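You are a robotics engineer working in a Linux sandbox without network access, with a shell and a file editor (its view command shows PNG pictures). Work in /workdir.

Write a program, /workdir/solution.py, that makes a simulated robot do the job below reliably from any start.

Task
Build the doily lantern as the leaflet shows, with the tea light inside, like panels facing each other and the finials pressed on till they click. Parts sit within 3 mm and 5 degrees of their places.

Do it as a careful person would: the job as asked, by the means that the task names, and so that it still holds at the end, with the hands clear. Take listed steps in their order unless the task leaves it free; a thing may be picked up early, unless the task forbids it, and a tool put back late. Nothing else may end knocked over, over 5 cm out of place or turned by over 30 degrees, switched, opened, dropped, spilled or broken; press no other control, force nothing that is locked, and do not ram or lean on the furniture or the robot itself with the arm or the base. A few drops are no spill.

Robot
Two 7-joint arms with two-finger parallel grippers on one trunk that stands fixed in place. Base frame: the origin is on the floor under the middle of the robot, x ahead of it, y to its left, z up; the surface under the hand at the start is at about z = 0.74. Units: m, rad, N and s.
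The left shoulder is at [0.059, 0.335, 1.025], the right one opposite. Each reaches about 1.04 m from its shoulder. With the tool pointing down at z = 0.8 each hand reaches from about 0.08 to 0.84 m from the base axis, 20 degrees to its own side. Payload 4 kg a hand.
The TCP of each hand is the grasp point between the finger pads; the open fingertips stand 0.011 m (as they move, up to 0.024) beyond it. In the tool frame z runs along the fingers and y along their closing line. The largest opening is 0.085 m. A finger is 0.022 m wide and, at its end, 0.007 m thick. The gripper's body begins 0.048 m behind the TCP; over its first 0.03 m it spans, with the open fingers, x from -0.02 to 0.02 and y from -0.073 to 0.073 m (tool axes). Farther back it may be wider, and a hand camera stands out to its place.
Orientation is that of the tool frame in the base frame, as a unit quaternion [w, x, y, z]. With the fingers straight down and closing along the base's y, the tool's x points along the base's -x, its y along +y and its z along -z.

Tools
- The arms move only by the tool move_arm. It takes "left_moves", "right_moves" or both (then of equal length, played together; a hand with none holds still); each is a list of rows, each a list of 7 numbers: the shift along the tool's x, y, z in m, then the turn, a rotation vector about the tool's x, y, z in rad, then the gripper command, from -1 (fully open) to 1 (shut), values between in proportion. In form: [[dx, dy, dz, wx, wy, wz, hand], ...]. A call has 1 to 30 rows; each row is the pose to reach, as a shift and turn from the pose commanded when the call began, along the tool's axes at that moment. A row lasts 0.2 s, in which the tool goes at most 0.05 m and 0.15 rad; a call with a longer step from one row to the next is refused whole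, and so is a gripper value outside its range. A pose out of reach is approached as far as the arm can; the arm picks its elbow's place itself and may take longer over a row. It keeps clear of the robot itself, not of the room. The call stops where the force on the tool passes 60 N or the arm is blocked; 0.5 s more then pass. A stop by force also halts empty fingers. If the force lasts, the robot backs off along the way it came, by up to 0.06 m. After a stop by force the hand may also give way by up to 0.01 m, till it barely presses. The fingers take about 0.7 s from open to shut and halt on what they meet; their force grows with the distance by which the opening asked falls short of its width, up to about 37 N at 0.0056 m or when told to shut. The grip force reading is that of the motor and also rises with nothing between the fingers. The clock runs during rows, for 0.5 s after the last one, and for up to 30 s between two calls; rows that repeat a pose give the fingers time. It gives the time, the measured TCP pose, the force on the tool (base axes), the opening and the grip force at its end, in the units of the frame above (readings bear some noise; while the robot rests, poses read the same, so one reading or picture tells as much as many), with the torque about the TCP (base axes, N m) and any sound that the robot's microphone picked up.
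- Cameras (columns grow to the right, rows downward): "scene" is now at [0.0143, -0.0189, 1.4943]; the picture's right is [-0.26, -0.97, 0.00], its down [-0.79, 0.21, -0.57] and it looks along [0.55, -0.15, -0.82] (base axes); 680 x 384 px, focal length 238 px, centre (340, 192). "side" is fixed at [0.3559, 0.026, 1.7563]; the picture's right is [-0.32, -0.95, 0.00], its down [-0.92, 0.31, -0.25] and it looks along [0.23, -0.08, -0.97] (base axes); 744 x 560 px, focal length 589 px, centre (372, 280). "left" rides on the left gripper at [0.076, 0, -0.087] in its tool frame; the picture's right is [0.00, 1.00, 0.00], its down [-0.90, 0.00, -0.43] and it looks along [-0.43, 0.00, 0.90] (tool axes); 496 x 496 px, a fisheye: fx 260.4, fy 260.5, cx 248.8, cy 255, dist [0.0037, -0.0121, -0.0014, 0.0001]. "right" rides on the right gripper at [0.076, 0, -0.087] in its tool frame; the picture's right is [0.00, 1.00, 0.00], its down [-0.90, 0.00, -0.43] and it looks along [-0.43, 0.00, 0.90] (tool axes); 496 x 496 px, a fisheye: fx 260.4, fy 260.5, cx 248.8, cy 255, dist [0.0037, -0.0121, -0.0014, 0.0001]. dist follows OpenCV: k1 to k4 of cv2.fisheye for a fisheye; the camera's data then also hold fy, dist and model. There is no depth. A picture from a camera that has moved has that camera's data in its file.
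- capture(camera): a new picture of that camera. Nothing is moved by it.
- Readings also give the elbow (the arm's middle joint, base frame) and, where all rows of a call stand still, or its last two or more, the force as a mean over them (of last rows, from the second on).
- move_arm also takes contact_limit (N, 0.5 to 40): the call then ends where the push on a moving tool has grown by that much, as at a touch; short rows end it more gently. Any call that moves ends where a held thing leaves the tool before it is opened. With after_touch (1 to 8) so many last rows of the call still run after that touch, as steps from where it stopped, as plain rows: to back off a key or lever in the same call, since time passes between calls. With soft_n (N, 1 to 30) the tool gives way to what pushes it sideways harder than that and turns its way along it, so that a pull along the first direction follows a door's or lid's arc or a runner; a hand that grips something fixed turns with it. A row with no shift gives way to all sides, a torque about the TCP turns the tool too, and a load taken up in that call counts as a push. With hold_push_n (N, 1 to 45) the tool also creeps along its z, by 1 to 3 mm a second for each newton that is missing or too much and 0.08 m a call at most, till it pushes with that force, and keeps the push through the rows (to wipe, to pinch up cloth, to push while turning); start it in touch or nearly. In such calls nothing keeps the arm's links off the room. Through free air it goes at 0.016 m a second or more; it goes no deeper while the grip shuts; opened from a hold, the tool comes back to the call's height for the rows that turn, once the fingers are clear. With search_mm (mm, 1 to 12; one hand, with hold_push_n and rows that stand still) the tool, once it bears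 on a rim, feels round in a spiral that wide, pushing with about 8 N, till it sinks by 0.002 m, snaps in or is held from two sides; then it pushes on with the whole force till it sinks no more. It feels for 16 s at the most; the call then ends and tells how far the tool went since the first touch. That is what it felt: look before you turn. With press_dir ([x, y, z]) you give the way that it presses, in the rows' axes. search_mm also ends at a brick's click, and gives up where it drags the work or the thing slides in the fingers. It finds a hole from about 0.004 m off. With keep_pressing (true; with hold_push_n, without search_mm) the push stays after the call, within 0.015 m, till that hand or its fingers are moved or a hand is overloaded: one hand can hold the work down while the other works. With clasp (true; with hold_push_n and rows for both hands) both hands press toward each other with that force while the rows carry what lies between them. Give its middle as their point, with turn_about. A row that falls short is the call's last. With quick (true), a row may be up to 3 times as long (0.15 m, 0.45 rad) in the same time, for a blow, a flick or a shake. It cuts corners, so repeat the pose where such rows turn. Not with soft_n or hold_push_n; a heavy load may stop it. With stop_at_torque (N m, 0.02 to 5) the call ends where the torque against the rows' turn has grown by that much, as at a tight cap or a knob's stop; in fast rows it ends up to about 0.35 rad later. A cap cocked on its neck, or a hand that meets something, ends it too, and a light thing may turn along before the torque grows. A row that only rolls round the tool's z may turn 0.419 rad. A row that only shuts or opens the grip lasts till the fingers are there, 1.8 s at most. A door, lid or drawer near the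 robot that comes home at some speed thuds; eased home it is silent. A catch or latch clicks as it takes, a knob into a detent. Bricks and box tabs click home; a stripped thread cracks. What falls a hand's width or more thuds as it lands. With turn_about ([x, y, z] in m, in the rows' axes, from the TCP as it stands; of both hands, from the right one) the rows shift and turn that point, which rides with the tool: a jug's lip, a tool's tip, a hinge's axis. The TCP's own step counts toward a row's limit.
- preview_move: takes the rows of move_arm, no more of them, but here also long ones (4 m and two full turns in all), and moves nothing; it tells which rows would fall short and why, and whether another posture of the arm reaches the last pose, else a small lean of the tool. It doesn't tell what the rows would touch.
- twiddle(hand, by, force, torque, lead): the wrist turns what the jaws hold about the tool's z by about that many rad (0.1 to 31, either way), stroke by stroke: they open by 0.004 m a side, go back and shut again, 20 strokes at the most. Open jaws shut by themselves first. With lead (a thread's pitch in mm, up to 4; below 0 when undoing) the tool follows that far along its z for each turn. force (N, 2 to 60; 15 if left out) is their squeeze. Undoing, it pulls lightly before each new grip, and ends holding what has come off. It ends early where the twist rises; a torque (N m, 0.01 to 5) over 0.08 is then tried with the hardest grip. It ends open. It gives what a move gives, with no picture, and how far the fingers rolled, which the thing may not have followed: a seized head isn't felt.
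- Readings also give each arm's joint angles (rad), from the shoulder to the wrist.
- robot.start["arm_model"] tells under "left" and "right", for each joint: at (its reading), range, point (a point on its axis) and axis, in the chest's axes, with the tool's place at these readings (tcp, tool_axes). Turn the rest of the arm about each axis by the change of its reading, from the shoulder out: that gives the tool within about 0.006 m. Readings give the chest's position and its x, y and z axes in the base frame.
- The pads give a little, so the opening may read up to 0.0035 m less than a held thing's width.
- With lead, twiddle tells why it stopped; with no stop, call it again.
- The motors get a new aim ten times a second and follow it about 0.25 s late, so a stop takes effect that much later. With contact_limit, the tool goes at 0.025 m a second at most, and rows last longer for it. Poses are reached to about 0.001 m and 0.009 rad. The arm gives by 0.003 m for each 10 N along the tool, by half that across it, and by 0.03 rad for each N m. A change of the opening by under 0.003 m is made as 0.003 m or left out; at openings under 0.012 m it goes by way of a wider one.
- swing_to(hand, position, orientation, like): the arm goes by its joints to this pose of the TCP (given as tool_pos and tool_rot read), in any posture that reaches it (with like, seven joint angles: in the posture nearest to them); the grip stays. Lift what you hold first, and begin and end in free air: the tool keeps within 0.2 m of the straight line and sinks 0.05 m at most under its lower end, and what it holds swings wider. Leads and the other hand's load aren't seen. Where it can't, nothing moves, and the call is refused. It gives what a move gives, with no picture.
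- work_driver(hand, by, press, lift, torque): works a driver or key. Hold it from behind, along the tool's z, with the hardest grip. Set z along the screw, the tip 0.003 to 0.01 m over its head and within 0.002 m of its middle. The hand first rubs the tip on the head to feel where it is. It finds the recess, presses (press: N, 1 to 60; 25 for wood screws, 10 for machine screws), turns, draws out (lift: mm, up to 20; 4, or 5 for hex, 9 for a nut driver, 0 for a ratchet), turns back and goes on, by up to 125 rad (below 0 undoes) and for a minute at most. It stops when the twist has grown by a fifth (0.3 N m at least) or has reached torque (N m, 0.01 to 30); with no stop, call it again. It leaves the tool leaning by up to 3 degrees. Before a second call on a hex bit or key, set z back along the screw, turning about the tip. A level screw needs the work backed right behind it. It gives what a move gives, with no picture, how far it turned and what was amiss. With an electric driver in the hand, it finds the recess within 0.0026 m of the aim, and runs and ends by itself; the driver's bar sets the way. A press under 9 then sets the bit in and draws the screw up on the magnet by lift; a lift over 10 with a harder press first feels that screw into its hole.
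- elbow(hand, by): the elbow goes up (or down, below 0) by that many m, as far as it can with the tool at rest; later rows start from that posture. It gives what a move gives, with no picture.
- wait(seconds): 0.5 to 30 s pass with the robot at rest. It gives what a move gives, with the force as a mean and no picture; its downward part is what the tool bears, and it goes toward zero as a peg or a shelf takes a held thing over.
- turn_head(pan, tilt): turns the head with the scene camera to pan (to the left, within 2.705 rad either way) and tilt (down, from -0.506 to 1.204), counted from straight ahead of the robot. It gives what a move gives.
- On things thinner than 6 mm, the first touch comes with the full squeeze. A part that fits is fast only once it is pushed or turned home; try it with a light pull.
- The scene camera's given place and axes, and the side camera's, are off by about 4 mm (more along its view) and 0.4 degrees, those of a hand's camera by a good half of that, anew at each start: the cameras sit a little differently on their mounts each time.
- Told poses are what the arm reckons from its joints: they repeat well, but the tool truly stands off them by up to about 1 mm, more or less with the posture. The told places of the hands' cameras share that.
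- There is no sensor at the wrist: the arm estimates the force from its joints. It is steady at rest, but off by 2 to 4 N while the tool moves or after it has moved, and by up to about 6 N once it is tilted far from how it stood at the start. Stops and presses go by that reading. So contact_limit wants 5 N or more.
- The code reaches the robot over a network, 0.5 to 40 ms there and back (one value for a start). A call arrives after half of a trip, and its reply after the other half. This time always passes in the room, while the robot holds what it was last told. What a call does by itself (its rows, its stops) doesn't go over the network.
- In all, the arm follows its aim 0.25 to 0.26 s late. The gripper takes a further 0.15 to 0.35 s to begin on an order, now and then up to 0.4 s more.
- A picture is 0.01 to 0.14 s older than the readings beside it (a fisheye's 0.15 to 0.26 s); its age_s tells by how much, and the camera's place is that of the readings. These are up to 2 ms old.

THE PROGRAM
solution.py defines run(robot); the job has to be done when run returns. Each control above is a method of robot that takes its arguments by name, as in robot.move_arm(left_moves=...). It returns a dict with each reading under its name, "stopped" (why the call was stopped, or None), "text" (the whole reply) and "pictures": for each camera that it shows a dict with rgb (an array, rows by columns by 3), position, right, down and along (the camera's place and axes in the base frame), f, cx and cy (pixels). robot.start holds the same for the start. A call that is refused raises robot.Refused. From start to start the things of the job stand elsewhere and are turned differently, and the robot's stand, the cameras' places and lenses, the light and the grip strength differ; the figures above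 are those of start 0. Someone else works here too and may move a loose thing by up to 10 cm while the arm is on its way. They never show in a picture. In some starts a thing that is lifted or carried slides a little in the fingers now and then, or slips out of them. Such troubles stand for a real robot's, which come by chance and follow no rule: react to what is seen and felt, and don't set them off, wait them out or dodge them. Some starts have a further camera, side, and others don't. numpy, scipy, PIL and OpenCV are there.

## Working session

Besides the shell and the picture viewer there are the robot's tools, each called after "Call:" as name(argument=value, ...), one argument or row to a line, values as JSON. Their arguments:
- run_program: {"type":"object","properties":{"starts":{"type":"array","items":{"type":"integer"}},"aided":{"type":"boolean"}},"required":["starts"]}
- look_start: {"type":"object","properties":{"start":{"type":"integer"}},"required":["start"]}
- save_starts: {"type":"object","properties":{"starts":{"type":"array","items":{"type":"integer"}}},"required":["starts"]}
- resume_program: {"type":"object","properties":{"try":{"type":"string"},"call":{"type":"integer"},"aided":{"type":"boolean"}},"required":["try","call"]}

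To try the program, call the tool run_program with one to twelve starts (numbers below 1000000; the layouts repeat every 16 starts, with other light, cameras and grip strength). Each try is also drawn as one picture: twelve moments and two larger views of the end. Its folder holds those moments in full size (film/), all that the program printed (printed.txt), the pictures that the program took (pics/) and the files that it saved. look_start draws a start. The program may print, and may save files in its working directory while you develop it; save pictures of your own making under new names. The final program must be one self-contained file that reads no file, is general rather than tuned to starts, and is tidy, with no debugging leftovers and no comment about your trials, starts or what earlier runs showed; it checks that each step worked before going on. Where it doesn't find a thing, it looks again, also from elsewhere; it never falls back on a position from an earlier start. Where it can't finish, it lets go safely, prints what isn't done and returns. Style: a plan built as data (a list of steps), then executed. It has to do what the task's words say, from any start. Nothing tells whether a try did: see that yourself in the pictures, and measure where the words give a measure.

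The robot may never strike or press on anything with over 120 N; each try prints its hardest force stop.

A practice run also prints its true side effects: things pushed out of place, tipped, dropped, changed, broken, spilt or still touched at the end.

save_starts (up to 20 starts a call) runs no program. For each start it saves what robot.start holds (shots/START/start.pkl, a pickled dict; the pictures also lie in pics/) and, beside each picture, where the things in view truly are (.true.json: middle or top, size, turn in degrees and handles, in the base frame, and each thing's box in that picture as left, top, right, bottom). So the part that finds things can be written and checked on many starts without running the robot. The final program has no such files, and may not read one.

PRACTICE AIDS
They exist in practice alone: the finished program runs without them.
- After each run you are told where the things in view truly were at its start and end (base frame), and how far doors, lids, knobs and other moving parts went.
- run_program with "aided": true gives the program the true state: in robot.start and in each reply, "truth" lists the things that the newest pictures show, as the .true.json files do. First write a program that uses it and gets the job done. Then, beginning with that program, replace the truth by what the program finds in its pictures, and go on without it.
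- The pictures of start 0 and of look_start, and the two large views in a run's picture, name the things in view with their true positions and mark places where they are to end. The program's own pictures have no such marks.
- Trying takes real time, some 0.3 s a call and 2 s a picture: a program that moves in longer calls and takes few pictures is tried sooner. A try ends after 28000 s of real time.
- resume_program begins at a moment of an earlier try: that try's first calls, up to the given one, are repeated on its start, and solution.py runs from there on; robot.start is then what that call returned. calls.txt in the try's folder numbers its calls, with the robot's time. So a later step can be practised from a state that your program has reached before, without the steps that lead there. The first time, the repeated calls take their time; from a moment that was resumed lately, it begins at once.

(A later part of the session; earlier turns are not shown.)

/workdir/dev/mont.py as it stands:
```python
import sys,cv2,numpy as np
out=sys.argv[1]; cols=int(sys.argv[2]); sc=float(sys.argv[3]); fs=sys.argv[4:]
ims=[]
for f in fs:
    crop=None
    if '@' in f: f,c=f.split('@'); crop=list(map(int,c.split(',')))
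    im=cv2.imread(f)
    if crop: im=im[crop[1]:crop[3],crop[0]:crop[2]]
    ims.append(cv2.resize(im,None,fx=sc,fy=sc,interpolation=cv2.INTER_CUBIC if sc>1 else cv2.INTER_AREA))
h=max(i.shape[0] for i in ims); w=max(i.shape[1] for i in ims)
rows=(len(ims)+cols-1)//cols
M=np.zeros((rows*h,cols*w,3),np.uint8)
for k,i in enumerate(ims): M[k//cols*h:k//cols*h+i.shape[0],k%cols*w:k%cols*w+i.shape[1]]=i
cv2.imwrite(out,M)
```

```bash
cd /workdir; cat runs/003_start0/printed.txt | cut -c1-200 | head -70
```

```text
base 0 [ 0.6434 -0.1084  0.861 ] [0.284, 1.384, -0.89, 0.096, 0.747, 2.018, 2.747]
base 1 [ 0.641  -0.1056  0.8601] [0.325, 1.401, -0.915, 0.035, 0.819, 2.049, 2.878]
base 2 [ 0.6061 -0.1276  0.8638] [-0.218, 1.004, -1.101, 1.412, 0.92, 1.112, 3.065]
base 3 [ 0.587  -0.103   0.8609] [0.0, 0.827, -0.822, 1.562, 0.935, 0.932, 1.991]
base 4 [ 0.6112 -0.0853  0.8655] [0.161, 0.935, -0.661, 1.154, 0.639, 1.234, 1.443]
base 5 [ 0.6261 -0.1268  0.8558] [-0.206, 0.956, -0.763, 1.297, 0.307, 0.958, 1.141]
base 6 [ 0.6108 -0.105   0.8581] [0.386, 0.689, -0.054, 1.546, 0.161, 0.651, -0.365]
base 7 [ 0.6168 -0.0874  0.9555] [0.063, 0.915, -0.703, 0.895, 0.354, 1.477, 1.517]
base 8 [ 0.5776 -0.1204  0.9486] [-0.052, 0.857, -0.967, 1.194, 0.679, 1.414, 2.656]
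roof 0 [ 0.6138 -0.4191  0.8468] [-0.367, 1.178, -0.796, 0.782, 0.679, 1.742, 2.969]
stopped stopped in row 7 (right hand): the arm was blocked; the commanded pose is now the measured one
roof 1 [ 0.5766 -0.4356  0.8534] [-0.857, 1.285, -1.573, 1.506, 1.279, 1.529, 3.061]
stopped stopped in row 3 (right hand): the arm was blocked (upper arm on something outside); the commanded pose is now the measured one
roof 2 [ 0.5736 -0.4047  0.8491] [-0.838, 1.276, -1.564, 1.571, 1.274, 1.47, 2.934]
roof 3 [ 0.5653 -0.3884  0.8505] [-0.693, 1.065, -1.335, 1.744, 1.346, 1.347, 1.285]
stopped stopped in row 7 (right hand): the arm was blocked (upper arm on something outside); the commanded pose is now the measured one
roof 4 [ 0.5949 -0.426   0.8585] [-0.864, 1.19, -1.33, 1.316, 0.866, 1.347, 1.333]
fin 0 [ 0.4906 -0.2564  0.809 ] [-0.536, 1.23, -1.422, 1.733, 1.159, 1.414, 2.012]
fin 1 [ 0.4801 -0.257   0.8102] [-0.627, 1.264, -1.532, 1.944, 1.344, 1.36, 2.543]
fin 2 [ 0.4797 -0.2571  0.8102] [-0.503, 1.08, -1.309, 1.894, 1.213, 1.251, 0.829]
fin 3 [ 0.4783 -0.2622  0.8094] [-0.548, 1.009, -1.216, 1.892, 1.094, 1.096, 0.096]
fin 4 [ 0.4807 -0.2564  0.8103] [-0.421, 0.878, -0.944, 1.796, 0.789, 0.986, -1.038]
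tea 0 [ 0.392  -0.0416  0.8304] [-0.028, 1.4, -1.592, 1.496, 1.038, 1.641, 1.648]
tea 1 [ 0.3682 -0.0412  0.8354] [0.012, 1.34, -1.679, 1.857, 1.314, 1.611, 2.124]
tea 2 [ 0.3463 -0.0677  0.8374] [-0.15, 1.325, -1.756, 2.306, 1.592, 1.456, 1.819]
tea 3 [ 0.3723 -0.0438  0.836 ] [-0.061, 1.302, -1.627, 1.822, 1.222, 1.492, 0.857]
post 0 [0.6571 0.1696 0.9753] [0.188, 1.18, -0.735, 0.162, 0.621, 2.061, 2.806]
post 1 [0.6292 0.1485 0.9733] [-0.068, 0.756, -0.801, 1.208, 0.609, 1.243, 2.615]
post 2 [0.5907 0.1553 0.949 ] [-0.223, 0.548, -0.86, 1.826, 1.018, 0.642, 2.101]
post 3 [0.6347 0.1932 0.9621] [-0.447, 1.358, -1.965, 1.393, 1.45, 1.646, 3.056]
post 4 [0.6356 0.1935 0.9619] [-0.419, 1.41, -2.049, 1.388, 1.522, 1.724, 3.06]
post 5 [0.6356 0.1935 0.9619] [-0.419, 1.41, -2.049, 1.388, 1.522, 1.724, 3.06]
post 6 [0.6357 0.1934 0.9619] [-0.386, 1.461, -2.14, 1.389, 1.599, 1.806, 3.056]
post 7 [0.6325 0.1191 0.9729] [-0.061, 1.133, -1.573, 1.073, 1.351, 1.761, 1.691]
panel 0 [0.5772 0.103  0.961 ] [0.112, 1.196, -1.33, 0.567, 0.918, 2.037, 2.386]
panel 1 [0.4989 0.1141 0.9596] [-0.265, 0.894, -1.484, 1.634, 1.044, 1.393, 2.0]
panel 2 [0.5241 0.151  0.96  ] [-0.407, 1.072, -1.679, 1.58, 1.115, 1.508, 2.876]
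panel 3 [0.539  0.1559 0.9599] [-0.241, 1.471, -2.21, 1.508, 1.511, 2.049, 3.061]
panel 4 [0.5151 0.0832 0.9633] [-0.096, 1.086, -1.625, 1.401, 1.18, 1.71, 1.37]
0.085 left t=135.4 p=[0.4499, 0.1008, 1.0001] F=[-2.1, -1.0, 0.9] T=[0.27, -0.34, 0.14] w=0.0851 gf=0.0 None
0.05 left t=137.6 p=[0.4499, 0.1008, 1.0001] F=[-2.1, -1.1, 0.9] T=[0.28, -0.33, 0.14] w=0.0504 gf=0.0 None
0.03 left t=139.7 p=[0.4499, 0.1008, 1.0001] F=[-2.2, -1.0, 0.9] T=[0.27, -0.35, 0.14] w=0.0304 gf=0.1 None
0.012 left t=141.9 p=[0.4499, 0.1008, 1.0001] F=[-2.1, -1.0, 0.9] T=[0.27, -0.34, 0.13] w=0.0125 gf=0.0 None
0 left t=144.0 p=[0.4499, 0.1008, 1.0001] F=[-2.1, -1.0, 0.9] T=[0.26, -0.34, 0.14] w=0.0000 gf=26.9 None
0.0003 left t=144.8 p=[0.4499, 0.1008, 1.0001] F=[-2.1, -1.0, 0.9] T=[0.26, -0.34, 0.13] w=0.0000 gf=27.4 None [0.001, 0.684, 0.73, 0.003]
0.0003 left t=145.5 p=[0.4499, 0.1008, 1.0001] F=[-2.2, -1.0, 0.9] T=[0.27, -0.34, 0.14] w=0.0000 gf=27.1 None [0.001, 0.684, 0.73, 0.003]
0.0003 left t=146.3 p=[0.4501, 0.1017, 1.0003] F=[-1.8, -0.4, 1.1] T=[0.18, -0.36, 0.15] w=0.0000 gf=27.2 None [0.002, 0.684, 0.729, 0.003]
0.0003 left t=147.0 p=[0.4501, 0.1016, 1.0002] F=[-1.8, -0.4, 1.1] T=[0.17, -0.35, 0.15] w=0.0000 gf=27.6 None [0.001, 0.684, 0.729, 0.003]
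-0.0003 left t=147.7 p=[0.4501, 0.1016, 1.0002] F=[-1.8, -0.4, 1.1] T=[0.18, -0.36, 0.16] w=0.0000 gf=26.9 None [0.001, 0.684, 0.729, 0.003]
-0.0003 left t=148.5 p=[0.45, 0.1006, 1.0001] F=[-1.3, -0.1, 1.4] T=[0.13, -0.22, 0.15] w=0.0000 gf=27.2 None [0.001, 0.684, 0.729, 0.003]
-0.0003 left t=149.2 p=[0.45, 0.1007, 1.0003] F=[-1.2, -0.1, 1.5] T=[0.14, -0.21, 0.15] w=0.0000 gf=26.4 None [0.002, 0.684, 0.73, 0.003]
-0.0003 left t=149.9 p=[0.45, 0.1007, 1.0002] F=[-1.3, -0.2, 1.4] T=[0.14, -0.22, 0.15] w=0.0000 gf=27.3 None [0.001, 0.684, 0.73, 0.003]
0.002 left t=150.8 p=[0.4496, 0.1023, 1.0002] F=[-1.5, -0.6, 1.1] T=[0.19, -0.36, 0.1] w=0.0000 gf=27.3 None [0.002, 0.684, 0.73, 0.003]
-0.002 left t=151.6 p=[0.4502, 0.1, 1.0] F=[-1.1, -1.1, 0.6] T=[0.24, -0.1, 0.08] w=0.0000 gf=26.6 None [0.001, 0.684, 0.73, 0.003]
time_s: 151.6
left_tool_pos: [0.4502, 0.1, 1.0]
left_tool_rot: [0.001, 0.684, 0.73, 0.003]
left_ft_force: [-1.1, -1.1, 0.6]
left_ft_torque: [0.24, -0.1, 0.08]
left_width: 0.0
left_grasp_force: 26.6
left_joint angles: [-0.079, 1.257, -2.053, 1.511, 1.255, 2.049, 3.061]
left_elbow: [0.456, 0.376, 1.1601]
right_tool_pos: [0.4497, -0.0976, 1.1728]
right_tool_rot: [0.267, -0.65, 0.661, 0.264]
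right_ft_force: [-0.5, 0.3, -0.2]
right_ft_torque: [0.03, 0.04, -0.05]
right_width: 0.0851
right_grasp_force: 0.1
right_joint angles: [-0.14, 1.407, -2.834, 1.52, 1.365, 2.053, 3.063]
```

```bash
cd /workdir/runs/003_start0; python3 ../../dev/mont.py /tmp/m.png 3 1 gripside.png grip85.png grip30.png grip0.png own30.png own0.png; python3 ../../dev/mont.py /tmp/m2.png 3 2.4 post0.png@140,140,360,340 post1.png@140,140,360,340 post2.png@140,140,360,340 post3.png@140,140,360,340 base2.png@140,140,360,340 tea2.png@140,140,360,340
```

```text
(no output)
```

View /tmp/m.png

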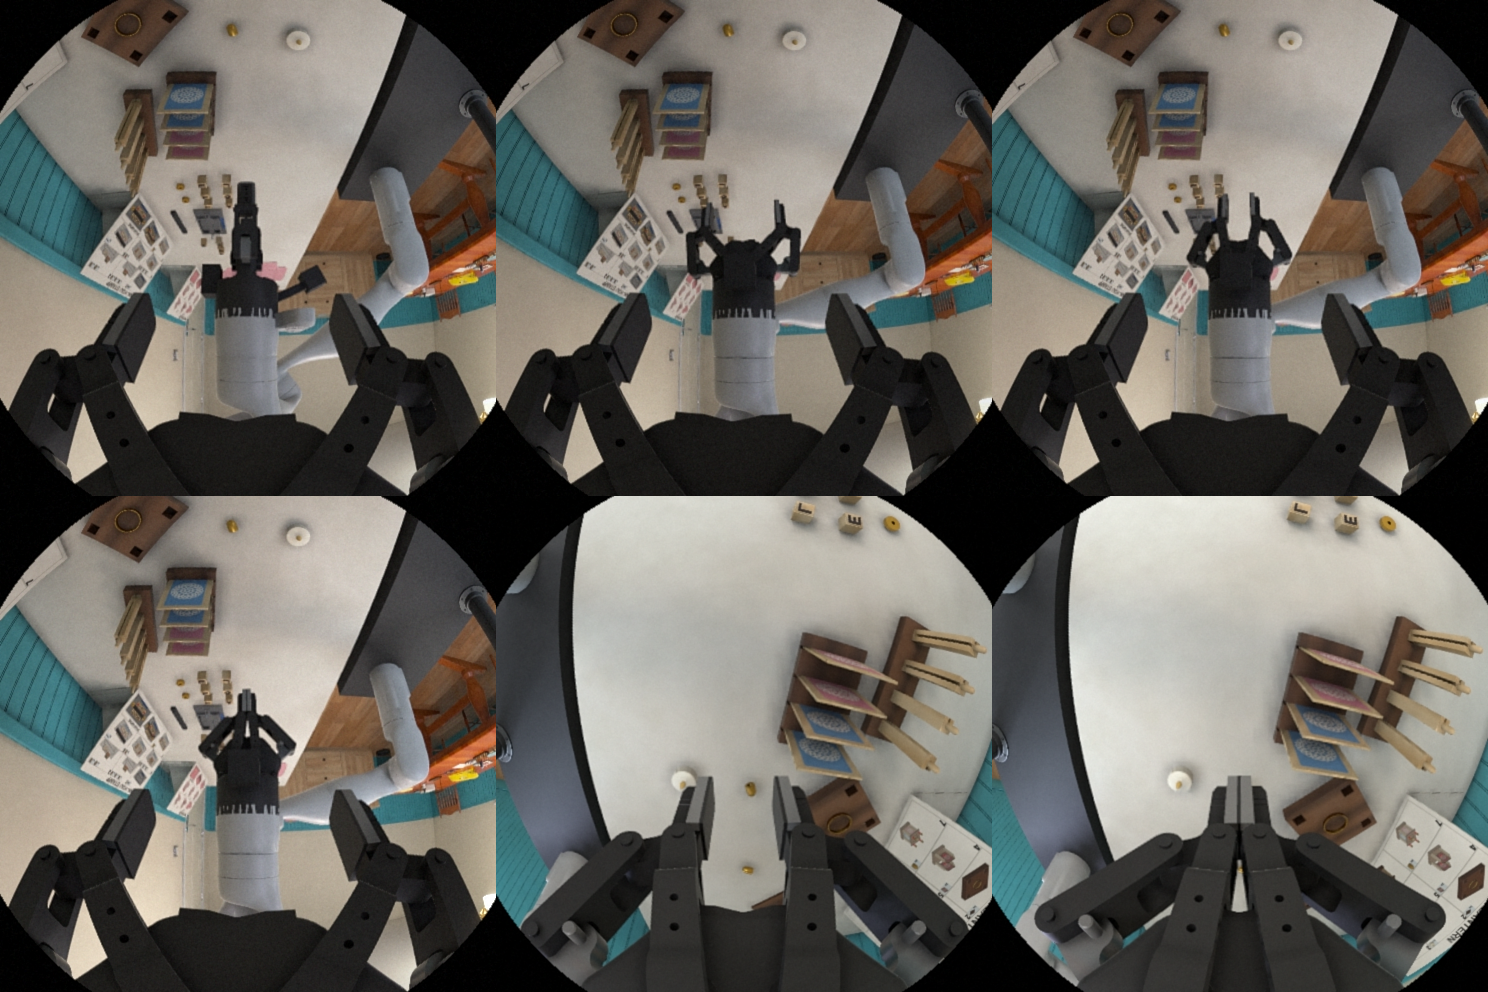

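View /tmp/m2.png

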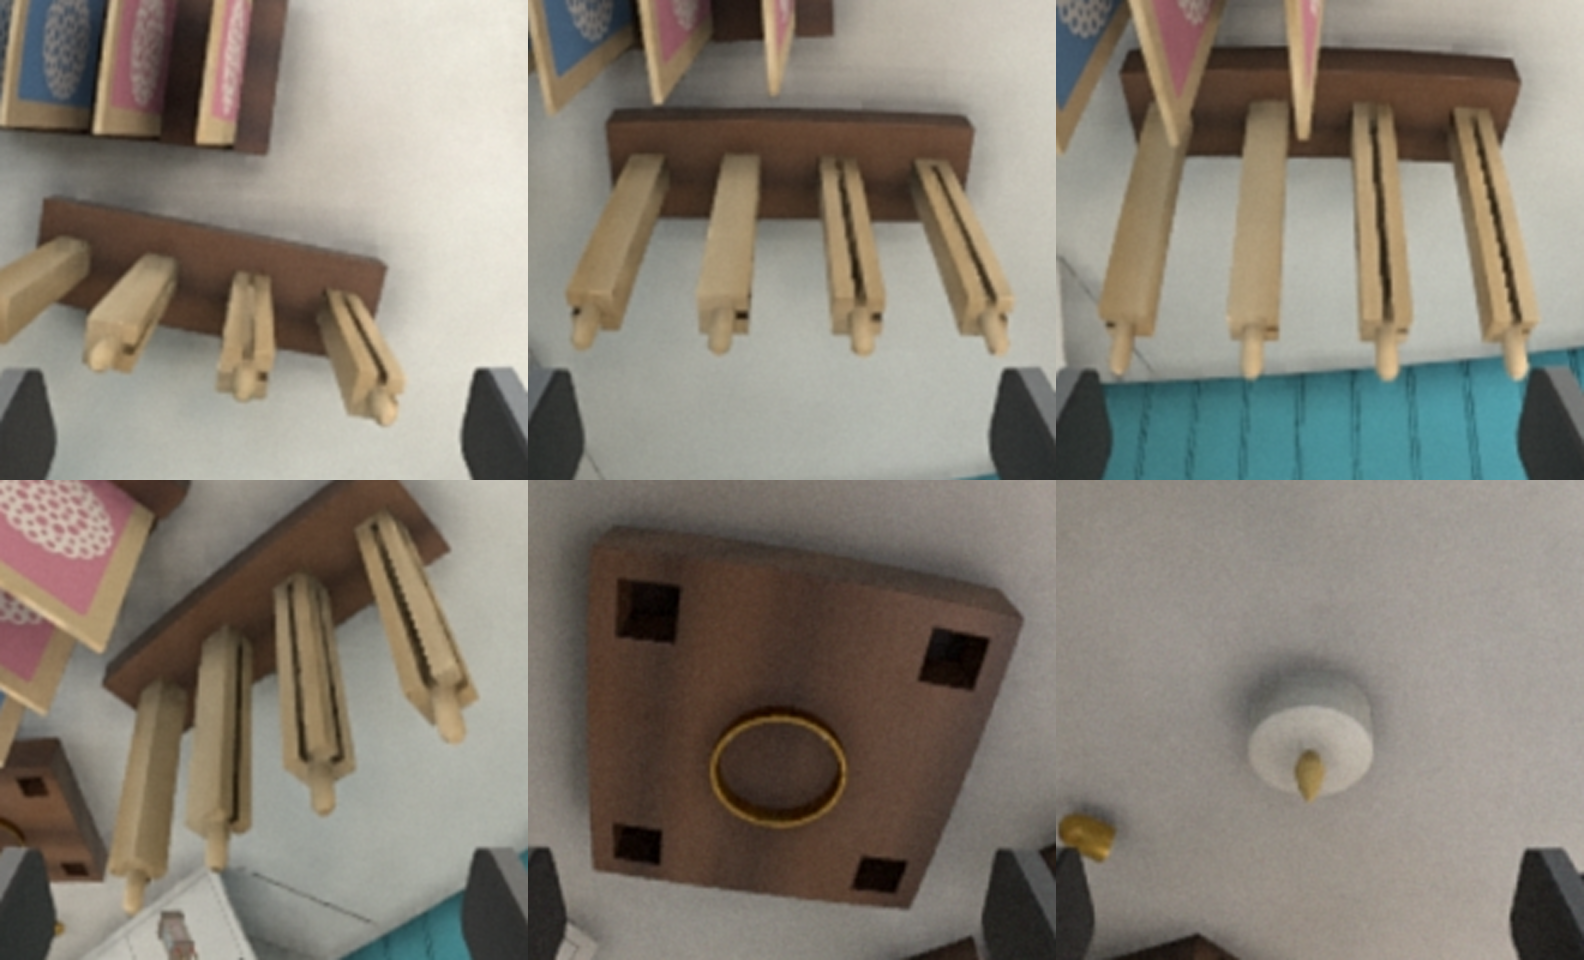

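```bash
cd /workdir; cat > dev/p0_math.py <<'EOF'
import itertools

import cv2
import numpy as np
from scipy import ndimage
from scipy.spatial import ConvexHull
from scipy.spatial.transform import Rotation

MM = 0.001
DEG = np.pi / 180
TABLE = 0.74
EX, EY, EZ = np.eye(3)


# ---------------------------------------------------------------- poses (4 x 4 matrices)

def rotation(vector):
    return Rotation.from_rotvec(vector).as_matrix()


def rotvec(R):
    return Rotation.from_matrix(R[:3, :3]).as_rotvec()


def pose(p=(0, 0, 0), R=None):
    T = np.eye(4)
    T[:3, 3] = p
    if R is not None:
        T[:3, :3] = R[:3, :3]
    return T


def turn(axis, angle):
    return pose(R=rotation(np.asarray(axis, float) * angle))


def flat_pose(x, y, z, yaw=0.0):
    return pose((x, y, z), rotation(EZ * yaw))


def inv(T):
    return pose(-T[:3, :3].T @ T[:3, 3], T[:3, :3].T)


def apply(T, points):
    return np.asarray(points, float) @ T[:3, :3].T + T[:3, 3]


def shifted(T, d):
    return pose(T[:3, 3] + d, T)


def raised(T, h):
    return shifted(T, EZ * h)


def blend(A, B, s):
    w = rotvec(A[:3, :3].T @ B[:3, :3])
    return pose(A[:3, 3] + s * (B[:3, 3] - A[:3, 3]), A[:3, :3] @ rotation(s * w))


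def gap(A, B):
    """Distance and angle between two poses."""
    return norm(A[:3, 3] - B[:3, 3]), norm(rotvec(A[:3, :3].T @ B[:3, :3]))


def norm(v):
    return np.linalg.norm(v, axis=-1)


def unit(v):
    return v / np.maximum(norm(v), 1e-12)[..., None]


def wrap(angle, period=2 * np.pi):
    return (angle + period / 2) % period - period / 2


def heading(v):
    return np.arctan2(v[1], v[0])


def lean(T):
    """Angle between a pose's z axis and the vertical."""
    return np.arccos(np.clip(T[2, 2], -1, 1))


EOF
cat > dev/p1_shape.py <<'EOF'
# ---------------------------------------------------------------- shapes

WHITE, TAN, BROWN, BRASS, DARK, PINK, BLUE, BLACK, PAPER, WAX, GROOVE = range(11)
COLOURS = np.array([(1, 1, 1), (.92, .78, .56), (.52, .35, .28), (.80, .58, .16), (.14, .10, .08),
                    (.88, .52, .62), (.34, .52, .74), (.2, .2, .2), (.6, .55, .7), (1.1, 1.1, 1.08),
                    (.5, .4, .27)])
SKIN = 0.03 * MM


class Solid:
    """A convex piece of one material: its planes, and samples along its edges."""

    def __init__(self, corners, material, edged=True, spacing=3 * MM):
        self.corners, self.material = np.asarray(corners, float), material
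        hull = ConvexHull(self.corners)
        planes = hull.equations
        self.planes = planes[np.unique(planes.round(7) + 0.0, axis=0, return_index=True)[1]]
        self.edges = []
        for i, (face, beside) in enumerate(zip(hull.simplices, hull.neighbors)):
            for k, j in enumerate(beside):
                if edged and j > i and planes[i, :3] @ planes[j, :3] < 0.9999:
                    a, b = self.corners[np.delete(face, k)]
                    if norm(b - a) > 0.5 * MM:
                        n = int(np.ceil(norm(b - a) / spacing))
                        self.edges += [(a + (b - a) * (s + .5) / n, unit(b - a), planes[i, :3], planes[j, :3])
                                       for s in range(n)]


def box(x, y, z, material, **kw):
    """Each of x, y and z is a half size or a (low, high) pair."""
    spans = [(-s, s) if np.isscalar(s) else s for s in (x, y, z)]
    return Solid(list(itertools.product(*spans)), material, **kw)


def lathe(profile, material, at=(0, 0), sides=20, **kw):
    """A solid of revolution about z from (radius, height) pairs."""
    angles = np.arange(sides) * 2 * np.pi / sides
    grow = 2 / (1 + np.cos(np.pi / sides))
    return Solid([(at[0] + grow * r * np.cos(a), at[1] + grow * r * np.sin(a), z)
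                  for r, z in profile for a in angles], material, **kw)


def dome(radius, z0, height, steps=4):
    return [(radius * np.cos(a), z0 + height * np.sin(a)) for a in np.linspace(0, 1.4, steps + 1)]


class Shape:
    def __init__(self, *solids):
        self.solids = solids
        self.planes = np.vstack([s.planes for s in solids])
        self.first = np.cumsum([0] + [len(s.planes) for s in solids[:-1]])
        self.materials = np.array([s.material for s in solids])
        self.edges = np.array([e for s in solids for e in s.edges]).reshape(-1, 4, 3)
        self.edge_materials = np.array([s.material for s in solids for _ in s.edges], int)
        self.corners = np.vstack([s.corners for s in solids])
        self.middle = (self.corners.min(0) + self.corners.max(0)) / 2
        self.radius = norm(self.corners - self.middle).max()

    def cast(self, origin, rays):
        """Depth and material of the first hit of each ray, in the shape's own frame."""
        depth, material = np.full(len(rays), np.inf), np.zeros(len(rays), int)
        near = norm(np.cross(rays, self.middle - origin)) < self.radius
        if near.any():
            slope = rays[near] @ self.planes[:, :3].T
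            slope[np.abs(slope) < 1e-12] = 1e-12
            t = -(self.planes[:, :3] @ origin + self.planes[:, 3]) / slope
            enter = np.maximum.reduceat(np.where(slope < 0, t, -np.inf), self.first, axis=1)
            leave = np.minimum.reduceat(np.where(slope > 0, t, np.inf), self.first, axis=1)
            enter[(enter > leave) | (enter < 0)] = np.inf
            depth[near], material[near] = enter.min(1), self.materials[enter.argmin(1)]
        return depth, material


class Body:
    """A shape at a pose. The pose of a held body is counted from the tool of its holder."""

    def __init__(self, name, shape, T, holder=None):
        self.name, self.shape, self.T, self.holder = name, shape, T, holder

    def seen_at(self, view):
        return self.T if self.holder is None else view.tools[self.holder] @ self.T


def cast(bodies, view, rays):
    """Depth, material and index of the body that each ray from the camera meets first."""
    depth = np.full(len(rays), np.inf)
    material, index = np.full(len(rays), WHITE), np.full(len(rays), -1)
    for i, body in enumerate(bodies):
        back = inv(body.seen_at(view))
        d, m = body.shape.cast(apply(back, view.T[:3, 3]), rays @ back[:3, :3].T)
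        hit = d < depth
        depth[hit], material[hit], index[hit] = d[hit], m[hit], i
    return depth, material, index


EOF
cat > dev/p2_view.py <<'EOF'
# ---------------------------------------------------------------- pictures and the fitting of shapes to them

class Mount:
    """How a camera truly sits, counted from where it is said to sit."""

    def __init__(self):
        self.T = np.eye(4)


class View:
    """One picture, with its camera and the state of both hands."""

    def __init__(self, camera, picture, mount, tools, widths):
        self.camera, self.mount, self.tools, self.widths = camera, mount, tools, widths
        axes = np.column_stack([picture[k] for k in ('right', 'down', 'along')])
        self.told = pose(picture['position'], Rotation.from_matrix(axes).as_matrix())
        self.offset = np.eye(4)
        self.focal = np.array([picture['f'], picture.get('fy', picture['f'])], float)
        self.centre = np.array([picture['cx'], picture['cy']], float)
        self.dist = np.array(picture['dist']) if picture.get('model') == 'fisheye' else None
        self.rgb = np.asarray(picture['rgb'], np.float32)
        self.size = np.array(self.rgb.shape[1::-1])
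        self.image = self.rgb / self.white()

    def white(self):
        """The colour of the table top, the commonest light colour in the picture."""
        pixels = self.rgb[::4, ::4].reshape(-1, 3)
        light = pixels[pixels.min(1) > 0.6 * np.percentile(pixels.min(1), 90)]
        return np.maximum(np.median(light, axis=0), 1) if len(light) else np.ones(3, np.float32)

    @property
    def T(self):
        return self.told @ self.mount.T @ self.offset

    def bend(self, angle):
        return angle * (1 + sum(k * angle ** (2 * i + 2) for i, k in enumerate(self.dist)))

    def project(self, points):
        c = apply(inv(self.T), points)
        r = np.maximum(norm(c[..., :2]), 1e-9)
        angle = np.minimum(np.arctan2(r, c[..., 2]), 1.45)
        radius = np.tan(angle) if self.dist is None else self.bend(angle)
        return c[..., :2] * (radius / r)[..., None] * self.focal + self.centre

    def rays(self, pixels):
        d = (np.asarray(pixels, float) - self.centre) / self.focal
        radius = np.maximum(norm(d), 1e-9)
        if self.dist is None:
            angle = np.arctan(radius)
        else:
            grid = np.linspace(0, 1.45, 600)
            angle = np.interp(radius, self.bend(grid), grid)
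        c = np.concatenate([d * (np.sin(angle) / radius)[..., None], np.cos(angle)[..., None]], -1)
        return c @ self.T[:3, :3].T

    def onto(self, pixels, height):
        """Where the rays of these pixels meet a level plane."""
        rays, origin = self.rays(pixels), self.T[:3, 3]
        return origin + rays * ((height - origin[2]) / np.minimum(rays[..., 2], -1e-3))[..., None]

    def inside(self, pixels, margin=4):
        ok = np.all((pixels > margin) & (pixels < self.size - 1 - margin), -1)
        return ok if self.dist is None else ok & (norm((pixels - self.centre) / self.focal) < 0.99)

    def sample(self, pixels, image=None):
        image = self.image if image is None else image
        at = [pixels[..., 1], pixels[..., 0]]
        if image.ndim == 2:
            return ndimage.map_coordinates(image, at, order=1, mode='nearest')
        return np.stack([self.sample(pixels, image[..., c]) for c in range(image.shape[2])], -1)


def find_edges(view, body, scene, reach):
    """Looks for the body's outline within reach pixels of where its pose puts it.

    Returns the outline samples that should be visible (in the body's frame), their normals in the
    picture, the pixels at which an edge was found, and a weight that is 0 where there was none.
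    """
    T, eye, edges = body.seen_at(view), view.T[:3, 3], body.shape.edges
    sight = unit(apply(inv(T), eye) - edges[:, 0])
    facing = np.einsum('nij,nj->ni', edges[:, 2:], sight)
    keep = (facing.max(1) > 0) & (facing.min(1) <= 0) & (norm(np.cross(edges[:, 1], sight)) > 0.25)
    keep &= view.inside(view.project(apply(T, edges[:, 0])), reach + 3)
    edges, inner = edges[keep], body.shape.edge_materials[keep]
    points = apply(T, edges[:, 0])
    pixels = view.project(points)
    tangent = unit(view.project(apply(T, edges[:, 0] + 1e-5 * edges[:, 1])) - pixels)
    normal = tangent[:, ::-1] * (1, -1)
    outward = view.project(apply(T, edges[:, 0] + 1e-5 * (edges[:, 2] + edges[:, 3]))) - pixels
    normal *= np.sign(np.sum(normal * outward, 1))[:, None]
    probes = pixels + normal * np.array([-2.5, -0.4, 0.7, 2.5])[:, None, None]
    depth, material, index = [a.reshape(4, -1) for a in cast(scene, view, view.rays(probes.reshape(-1, 2)))]
    own = index == scene.index(body)
    keep = own[1] & (material[1] == inner) & (material[2] == material[3])
    keep &= np.all(own | (depth > norm(points - eye) - 2 * MM), 0)
    keep &= np.abs(depth[1] - norm(points - eye)) < 12 * MM
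    step = COLOURS[material[2]] - COLOURS[inner]
    keep &= norm(step) > 0.1
    edges, pixels, tangent, normal, step = [a[keep] for a in (edges, pixels, tangent, normal, step)]
    offsets = np.arange(-reach - 1.5, reach + 1.51, 0.5)
    grid = (pixels[:, None, None] + normal[:, None, None] * offsets[:, None, None]
            + tangent[:, None, None] * np.array([-1.5, -0.5, 0.5, 1.5])[:, None])
    profile = view.sample(grid).mean(2)
    slope = np.einsum('nsc,nc->ns', profile[:, 3:] - profile[:, :-3], unit(step))
    pale = (inner == WAX)[keep]
    slope[pale] = 3 * np.abs(slope[pale])
    offsets = offsets[:-3] + 0.75
    mid = slope[:, 1:-1]
    peaks = np.where((mid >= slope[:, :-2]) & (mid >= slope[:, 2:]), mid, 0)
    strength = np.minimum(peaks, 0.6 * norm(step)[:, None] + 0.1 * peaks)
    best = np.argmax(strength * np.exp(-0.5 * (offsets[1:-1] / reach) ** 2), 1)
    rows = np.arange(len(best))
    a, b, c = (slope[rows, best + k] for k in range(3))
    shift = offsets[best + 1] + np.clip(0.25 * (c - a) / np.maximum(2 * b - a - c, 1e-6), -0.25, 0.25)
    weight = np.clip((peaks[rows, best] - 0.03) / 0.12, 0, 1)
    return edges[:, 0], normal, pixels + normal * shift[:, None], weight


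def screw_rows(T, points, gradient):
    """Derivative of residuals by a small shift and turn in the axes of T."""
    return np.hstack([gradient @ T[:3, :3], np.cross(points - T[:3, 3], gradient) @ T[:3, :3]])


def spread(shift, angle):
    """Prior deviations of a pose: mm along and degrees about its own axes."""
    return np.concatenate([np.broadcast_to(shift, 3) * MM, np.broadcast_to(angle, 3) * DEG])


def fit(views, free, scene, anchors=(), reaches=(6, 4, 2.5, 2)):
    """Fits poses to the edges in the views.

    free maps bodies, mounts and views to prior deviations; anchors are bodies whose edges count
    although they stay. Returns for each body the share of its outline that was found, and its length.
    """
    items = list(free)
    slot = {item: slice(6 * i, 6 * i + 6) for i, item in enumerate(items)}
    field = {item: 'offset' if isinstance(item, View) else 'T' for item in items}
    start = {item: getattr(item, field[item]).copy() for item in items}
    prior = 1 / np.concatenate([free[item] for item in items]) ** 2
    bodies = [b for b in items if isinstance(b, Body)] + list(anchors)
    scenes = {v: list(scene) + [b for b in bodies if b not in scene] + hand_bodies(v) for v in views}
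    for reach in reaches:
        found = [(v, b) + find_edges(v, b, scenes[v], reach) for v in views for b in bodies]
        found = [f for f in found if len(f[2])]
        for scale in (reach / 2, reach / 3, reach / 4, reach / 4):
            drift = np.concatenate([np.r_[D[:3, 3], rotvec(D)] for D in
                                    (inv(start[i]) @ getattr(i, field[i]) for i in items)])
            H, g = np.diag(prior), prior * drift
            tally = {b: np.zeros(2) for b in bodies}
            for view, body, local, normal, target, weight in found:
                T = body.seen_at(view)
                points = apply(T, local)
                moved = view.project(points + 1e-6 * np.vstack([np.zeros(3), np.eye(3)])[:, None])
                miss = np.sum((moved[0] - target) * normal, 1)
                gradient = np.sum((moved[1:] - moved[0]) * normal, 2).T / 1e-6
                J = np.zeros((len(miss), len(g)))
                for item, frame, sign in ((body, T, 1), (view, view.T, -1), (view.mount, view.T, -1)):
                    if item in slot:
                        J[:, slot[item]] = sign * screw_rows(frame, points, gradient)
                w = weight / (1 + (miss / scale) ** 2) ** 2
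                H, g = H + J.T @ (J * w[:, None]), g + J.T @ (w * miss)
                tally[body] += np.sum((np.abs(miss) < 1) & (weight > 0.1)), len(miss)
            delta = -np.linalg.solve(H, g)
            for item in items:
                d = delta[slot[item]]
                setattr(item, field[item], getattr(item, field[item]) @ pose(d[:3], rotation(d[3:])))
    return {b: (t[0] / max(t[1], 1), int(t[1])) for b, t in tally.items()}


EOF
cat > dev/p1b_parts.py <<'EOF'
CORNERS = [(1, 1), (-1, 1), (-1, -1), (1, -1)]
D0=dict(bw=64,bh=28,pitch=46,sock=10.5,ringr=23.5,ringh=35, pw=9,ph=128,pinr=3.7,pint=149,pindome=5, nw=41,nt=1.5,nh=109,papx=31,papz0=10,papz1=99,
  rw=64,rh=6,hole=4.2,rpitch=46,pyr=32,pyrh=22,knobr=10,knobz0=34,knobt=48,knobd=7, fr=8,fh=22,fd=10,fhole=4, tr=19,th=18,
  pkx=22,pky=96,pkh=22,nkx=45,nky=77,nkh=19, padx=11,tip=11,padt=6.5,pady=0)
def shapes(d):
    d=type('D',(),{k:v*MM for k,v in d.items()})
    S={}
    S['base']=Shape(box(d.bw,d.bw,(0,d.bh),BROWN),lathe([(d.ringr,d.bh),(d.ringr,d.ringh)],BRASS,sides=28),
        *[box((a*d.pitch-d.sock,a*d.pitch+d.sock),(b*d.pitch-d.sock,b*d.pitch+d.sock),(d.bh,d.bh+SKIN),DARK) for a,b in CORNERS])
    S['post']=Shape(box(d.pw,d.pw,(0,d.ph),TAN),lathe([(d.pinr,d.ph)]+dome(d.pinr,d.pint-d.pindome,d.pindome,3),TAN,sides=12))
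    S['panel']=Shape(box(d.nw,d.nt,(0,d.nh),TAN),box(d.papx,d.nt+SKIN,(d.papz0,d.papz1),PINK))
    S['panelb']=Shape(box(d.nw,d.nt,(0,d.nh),TAN),box(d.papx,d.nt+SKIN,(d.papz0,d.papz1),BLUE))
    S['roof']=Shape(box(d.rw,d.rw,(0,d.rh),BROWN),Solid([(a*r,b*r,z) for a,b in CORNERS for r,z in ((d.pyr,d.rh),(0.006,d.pyrh))],BROWN),
        lathe([(d.knobr,d.knobz0)]+dome(d.knobr,d.knobt-d.knobd,d.knobd),BRASS),
        *[lathe([(d.hole,d.rh),(d.hole,d.rh+SKIN)],DARK,at=(a*d.rpitch,b*d.rpitch),sides=12) for a,b in CORNERS])
    S['fin']=Shape(lathe([(d.fr,0)]+dome(d.fr,d.fh-d.fd,d.fd),BRASS,spacing=2*MM),lathe([(d.fhole,-SKIN),(d.fhole,0)],DARK,sides=12))
    S['tea']=Shape(lathe([(d.tr,0),(d.tr,d.th)],WAX,sides=32),lathe([(.002,d.th),(.004,d.th+.007),(.0005,.037)],BRASS,sides=10))
    S['postrack']=Shape(box(d.pkx,d.pky,(0,d.pkh),BROWN))
    S['panelrack']=Shape(box(d.nkx,d.nky,(0,d.nkh),BROWN))
    S['pads']=Shape(*[box(d.padx,sorted((s*(0.0425+d.pady),s*(0.0425+d.pady+d.padt))),(d.tip-0.0375,d.tip),BLACK,spacing=1.5*MM) for s in (1,-1)])
    return S
_hand={}
def hand_shape(w):
    w=round(w,3)
    if w not in _hand:
        tip=0.011+np.sqrt(0.0571**2-(w/2-0.005)**2)-0.043-0.001*(w<0.07); y=w/2
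        so=[box(0.02,0.0375,(-0.08,-0.048),BLACK,edged=False)]
        for s in(1,-1):
            so+=[box(0.0105,sorted((s*(y+.0005),s*(y+0.006))),(tip-0.0375,tip-.0005),BLACK,edged=False),
                 Solid([(x*a,s*b,z) for a in(1,-1) for x,b,z in ((.008,y+.006,tip-.002),(.008,y+.011,tip-.006),(.014,y+.002,tip-.038),(.014,y+.022,tip-.034))],BLACK,edged=False),
                 Solid([(x*a,s*b,z) for a in(1,-1) for x,b,z in ((.02,y+.001,tip-.04),(.015,y+.032,tip-.036),(.02,.005,-.08),(.02,.075,-.08),(.02,y+.04,tip-.05))],BLACK,edged=False)]
        _hand[w]=Shape(*so)
    return _hand[w]
def hand_bodies(v):
    return [Body(h,hand_shape(v.widths[h]),np.eye(4),h) for h in v.tools]
EOF
cat > dev/dbg.py <<'EOF'
import pickle
def tool_of(rd,h):
    q=rd[h+'_tool_rot']; return pose(rd[h+'_tool_pos'],Rotation.from_quat([q[1],q[2],q[3],q[0]]).as_matrix())
def load_view(f,mounts):
    p=pickle.load(open(f,'rb')); rd=p['reading']
    v=View(p['cam'],p,mounts[p['cam']],{h:tool_of(rd,h) for h in('left','right')},{h:rd[h+'_width'] for h in('left','right')}); v.name=p['name']; v.rd=rd
    return v
def overlay(v,bodies,scene=(),sc=4,pad=12,crop=None,raw=False,found=True):
    scn=list(scene)+[b for b in bodies if b not in scene]+hand_bodies(v)
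    px=np.vstack([v.project(apply(b.seen_at(v),b.shape.corners)) for b in bodies])
    lo=np.clip(px.min(0)-pad,0,v.size-2).astype(int); hi=np.clip(px.max(0)+pad,lo+2,v.size).astype(int)
    if crop is not None: lo=np.array(crop[:2]); hi=np.array(crop[2:])
    im=cv2.resize(np.clip(v.image[lo[1]:hi[1],lo[0]:hi[0],::-1]*200,0,255).astype(np.uint8),None,fx=sc,fy=sc,interpolation=cv2.INTER_CUBIC)
    if not raw:
      for b in bodies:
        loc,n,t,w=find_edges(v,b,scn,2)
        P=v.project(apply(b.seen_at(v),loc))
        for p,tt,ww in zip(P,t,w):
            ok=ww>0.1 and norm(p-tt)<1
            cv2.circle(im,tuple((((p-lo+.5)*sc-.5)*16).astype(int)),16,(0,255,0) if ok else (0,0,255),-1,cv2.LINE_AA,4)
    return im
def sheet(ims,out,W=1500):
    rows=[];cur=[];x=0
    for i in ims:
        i=i[:,:W]
        if x+i.shape[1]>W: rows.append(cur);cur=[];x=0
        cur.append(i);x+=i.shape[1]
    rows.append(cur)
    M=np.zeros((sum(max(i.shape[0] for i in r) for r in rows),max(sum(i.shape[1] for i in r) for r in rows),3),np.uint8);y=0
    for r in rows:
        x=0
        for i in r: M[y:y+i.shape[0],x:x+i.shape[1]]=i;x+=i.shape[1]
        y+=max(i.shape[0] for i in r)
    cv2.imwrite(out,M)
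def show(T): return '%s mm rot %s'%((T[:3,3]*1000).round(2),(rotvec(T)/DEG).round(2))
np.set_printoptions(precision=4,suppress=True,linewidth=200)
EOF
cat > dev/g1.py <<'EOF'
for f in ['p0_math','p1_shape','p1b_parts','p2_view','dbg']: exec(open(f'/workdir/dev/{f}.py').read())
import glob,time
M={'left':Mount(),'right':Mount()}
def vs(n): return [load_view(f,M) for f in sorted(glob.glob(f'/workdir/runs/003_start0/{n}[0-9].pkl'))]
def geom(views,bodies,keys,d,scene=(),iters=3,extra={},pri=None,reaches=(3,2)):
    """alternate pose fit and linearised geometry+pose solve"""
    for it in range(iters):
        S=shapes(d)
        for b in list(bodies)+list(scene): b.shape=S[b.name]
        free={b:(pri or {}).get(b.name,spread(5,3)) for b in bodies}; free.update(extra)
        q=fit(views,free,list(scene),reaches=reaches)
        items=list(free); slot={i:slice(6*k,6*k+6) for k,i in enumerate(items)}; n=6*len(items)
        H=np.diag(np.r_[1/np.concatenate([free[i] for i in items])**2,np.ones(len(keys))/9]); g=np.zeros(len(H))
        Ss=[shapes({**d,k:d[k]+1e-4}) for k in keys]
        from scipy.spatial import cKDTree
        allm=[]
        for v in views:
            scn=list(scene)+[b for b in bodies if b not in scene]+hand_bodies(v)
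            for b in bodies:
                loc,nn,t,w=find_edges(v,b,scn,2)
                if not len(loc): continue
                T=b.seen_at(v); P=apply(T,loc); mv=v.project(P+1e-6*np.vstack([np.zeros(3),np.eye(3)])[:,None])
                miss=np.sum((mv[0]-t)*nn,1); gr=np.sum((mv[1:]-mv[0])*nn,2).T/1e-6
                J=np.zeros((len(miss),len(g)))
                for item,fr,sg in((b,T,1),(v,v.T,-1),(v.mount,v.T,-1)):
                    if item in slot: J[:,slot[item]]=sg*screw_rows(fr,P,gr)
                for k,S2 in enumerate(Ss):
                    e=S2[b.name].edges[:,0]; dd,ii=cKDTree(e).query(loc); dl=(e[ii]-loc)/1e-4; dl[dd>1e-6]=0
                    J[:,n+k]=np.sum(gr*(dl@T[:3,:3].T),1)
                ww=w/(1+(miss/.6)**2)**2; H+=J.T@(J*ww[:,None]); g+=J.T@(ww*miss); allm.append(miss[w>.3])
        dl=-np.linalg.solve(H,g); C=np.linalg.inv(H)
        for k,key in enumerate(keys): d[key]+=dl[n+k]
        for i in items:
            f='offset' if isinstance(i,View) else 'T'; x=dl[slot[i]]; setattr(i,f,getattr(i,f)@pose(x[:3],rotation(x[3:])))
    allm=np.concatenate(allm)
    print({k:'%.2f±%.2f'%(d[k],.3*C[n+i,n+i]**.5) for i,k in enumerate(keys)},'med|miss| %.3f'%np.median(abs(allm)),[(b.name,round(x[0],2),x[1]) for b,x in q.items()])
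EOF
cat > /tmp/a.py <<'EOF'
exec(open('/workdir/dev/g1.py').read())
d=dict(D0); S=shapes(d)
V=vs('base'); b=Body('base',S['base'],flat_pose(.626,-.103,.74,41*DEG))
t=time.time();print(fit(V,{b:spread((5,5,1),(.2,.2,3)),M['right']:spread(3,.3)},[],reaches=(10,6,4,2.5,2)).values(),time.time()-t)
geom(V,[b],['bw','bh','pitch','sock','ringr','ringh'],d,extra={M['right']:spread(3,.3)},iters=5)
print(show(b.T),show(M['right'].T))
geom(V,[b],['bh','pitch','sock','ringr','ringh'],d,extra={v:spread(.5,.1) for v in V},iters=2)
for v in V: print(show(v.offset),' mount',show(inv(v.tools['right'])@v.told))
sheet([overlay(v,[b],sc=3) for v in V[:4]],'/tmp/m.png',1600)
EOF
python3 /tmp/a.py
```

```text
Traceback (most recent call last):
  File "/tmp/a.py", line 3, in <module>
    V=vs('base'); b=Body('base',S['base'],flat_pose(.626,-.103,.74,41*DEG))
  File "<string>", line 4, in vs
  File "<string>", line 6, in load_view
  File "<string>", line 3, in tool_of
KeyError: 'left_tool_rot'
```

```bash
cd /workdir; python3 -c "
import pickle
p=pickle.load(open('runs/003_start0/base1.pkl','rb')); print(p['reading'])"; cat runs/003_start0/pics/0[01]*_right.json | head -c 1200
```

```text
{'stopped': None, 'taken': ''}
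{"position": [0.3974, -0.2697, 1.0986], "right": [0.0003, 1.0, 0.0044], "down": [0.9012, -0.0022, 0.4334], "along": [0.4334, 0.0039, -0.9012], "f": 260.4, "cx": 248.8, "cy": 255.0, "fy": 260.5, "dist": [0.0037, -0.0121, -0.0014, 0.0001], "model": "fisheye", "age_s": 0.197}{"position": [0.6019, -0.1091, 0.9682], "right": [-0.0028, 1.0, 0.0004], "down": [0.9949, 0.0027, 0.1006], "along": [0.1006, 0.0006, -0.9949], "f": 260.4, "cx": 248.8, "cy": 255.0, "fy": 260.5, "dist": [0.0037, -0.0121, -0.0014, 0.0001], "model": "fisheye", "age_s": 0.201}{"position": [0.5996, -0.1114, 0.9678], "right": [-0.1175, 0.9931, 0.0037], "down": [0.9879, 0.1164, 0.1025], "along": [0.1014, 0.0158, -0.9947], "f": 260.4, "cx": 248.8, "cy": 255.0, "fy": 260.5, "dist": [0.0037, -0.0121, -0.0014, 0.0001], "model": "fisheye", "age_s": 0.206}{"position": [0.5498, -0.1966, 0.9371], "right": [-0.7707, 0.6373, -0.0025], "down": [0.5214, 0.6329, 0.5723], "along": [0.3663, 0.4397, -0.82], "f": 260.4, "cx": 248.8, "cy": 255.0, "fy": 260.5, "dist": [0.0037, -0.0121, -0.0014, 0.0001], "model": "fisheye", "age_s": 0.185}{"position": [0.4921, -0.1031, 0.9262], "right": [-0.0001, 1.0, -0.0009], "down": [0.7665, 0.0005, 0.64
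```

```bash
cd /workdir; cat > /tmp/b.py <<'EOF'
for f in ['p0_math','p1_shape','p1b_parts','p2_view','dbg']: exec(open(f'/workdir/dev/{f}.py').read())
import re
for l in open('runs/003_start0/printed.txt'):
    m=re.match(r'(base|roof|fin|tea|post|panel) (\d) \[(.*?)\]',l)
    if m:
        p=pickle.load(open(f'runs/003_start0/{m[1]}{m[2]}.pkl','rb')); t=np.array(m[3].split(),float)
        A=np.column_stack([p[k] for k in('right','down','along')])
        if int(m[2])<4: print(m[1],m[2],(A.T@(t-p['position'])*1000).round(2))
EOF
python3 /tmp/b.py
```

```text
base 0 [  0.54  30.51 110.83]
base 1 [  0.5   30.53 111.42]
base 2 [  0.77  31.08 111.07]
base 3 [  0.15  30.81 111.  ]
roof 0 [  0.77  30.65 110.88]
roof 1 [  0.62  30.79 111.1 ]
roof 2 [  0.41  31.07 111.46]
roof 3 [ -0.03  30.44 110.93]
fin 0 [  0.61  30.78 111.16]
fin 1 [  0.36  30.68 111.28]
fin 2 [ -0.02  30.7  111.09]
fin 3 [ -0.32  30.8  111.17]
tea 0 [  0.33  30.27 111.02]
tea 1 [  0.61  31.26 111.54]
tea 2 [  0.48  30.97 111.41]
tea 3 [  0.27  30.22 110.88]
post 0 [ -0.21  30.42 111.54]
post 1 [ -0.37  30.28 111.41]
post 2 [ -0.41  29.93 111.18]
post 3 [ -0.35  30.59 111.69]
panel 0 [ -0.29  30.39 111.91]
panel 1 [ -0.26  30.22 111.79]
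panel 2 [ -0.37  30.52 112.01]
panel 3 [ -0.51  30.7  111.57]
```

```bash
cd /workdir; python3 - <<'EOF'
s=open('dev/dbg.py').read()
s=s.replace("""    p=pickle.load(open(f,'rb')); rd=p['reading']
""","""    p=pickle.load(open(f,'rb')); rd=p['reading']
    if 'left_tool_rot' not in rd:
        v=View(p['cam'],p,mounts[p['cam']],{},{}); v.name=p['name']
        v.tools={p['cam']:v.told@inv(pose((.0758,0,-.0874),rotation(EY*-25.5*DEG)@rotation(EZ*90*DEG)))}; v.widths={p['cam']:.085}; return v
""")
open('dev/dbg.py','w').write(s)
EOF
python3 /tmp/a.py
```

```text
dict_values([(np.float64(0.5490316630802337), 3253)]) 0.35454654693603516
{'bw': '64.71±0.06', 'bh': '25.67±0.14', 'pitch': '46.62±0.04', 'sock': '9.25±0.01', 'ringr': '22.09±0.03', 'ringh': '34.02±0.16'} med|miss| 0.238 [('base', np.float64(0.92), 3136)]
[ 627.28 -103.73  741.63] mm rot [ 0.13  0.27 42.28] [4.28 0.84 0.89] mm rot [-0.01 -0.06 -1.46]
{'bh': '26.30±0.14', 'pitch': '46.64±0.01', 'sock': '9.22±0.01', 'ringr': '22.05±0.02', 'ringh': '34.28±0.15'} med|miss| 0.141 [('base', np.float64(0.96), 3134)]
[ 0.3   0.15 -0.57] mm rot [0.04 0.01 0.07]  mount [ 75.8   0.  -87.4] mm rot [-20.   -20.    88.38]
[ 0.22  0.27 -0.04] mm rot [0.03 0.03 0.07]  mount [ 75.8   0.  -87.4] mm rot [-20.   -20.    88.38]
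[-0.82 -0.07  0.56] mm rot [0.1  0.19 0.01]  mount [ 75.8  -0.  -87.4] mm rot [-20.   -20.    88.38]
[-1.07  0.14  0.23] mm rot [-0.06  0.15  0.15]  mount [ 75.8   0.  -87.4] mm rot [-20.   -20.    88.38]
[-0.5  -0.43  0.27] mm rot [-0.16  0.14 -0.02]  mount [ 75.8  -0.  -87.4] mm rot [-20.   -20.    88.38]
[-0.45 -0.48  0.83] mm rot [-0.07 -0.03  0.08]  mount [ 75.8  -0.  -87.4] mm rot [-20.   -20.    88.38]
[-0.57 -0.33  0.08] mm rot [-0.05  0.15  0.17]  mount [ 75.8   0.  -87.4] mm rot [-20.   -20.    88.38]
[-0.05 -0.15 -0.93] mm rot [-0.03 -0.01  0.05]  mount [ 75.8   0.  -87.4] mm rot [-20.   -20.    88.38]
[-0.21 -0.23 -0.65] mm rot [-0.03  0.05  0.03]  mount [ 75.8   0.  -87.4] mm rot [-20.   -20.    88.38]
```

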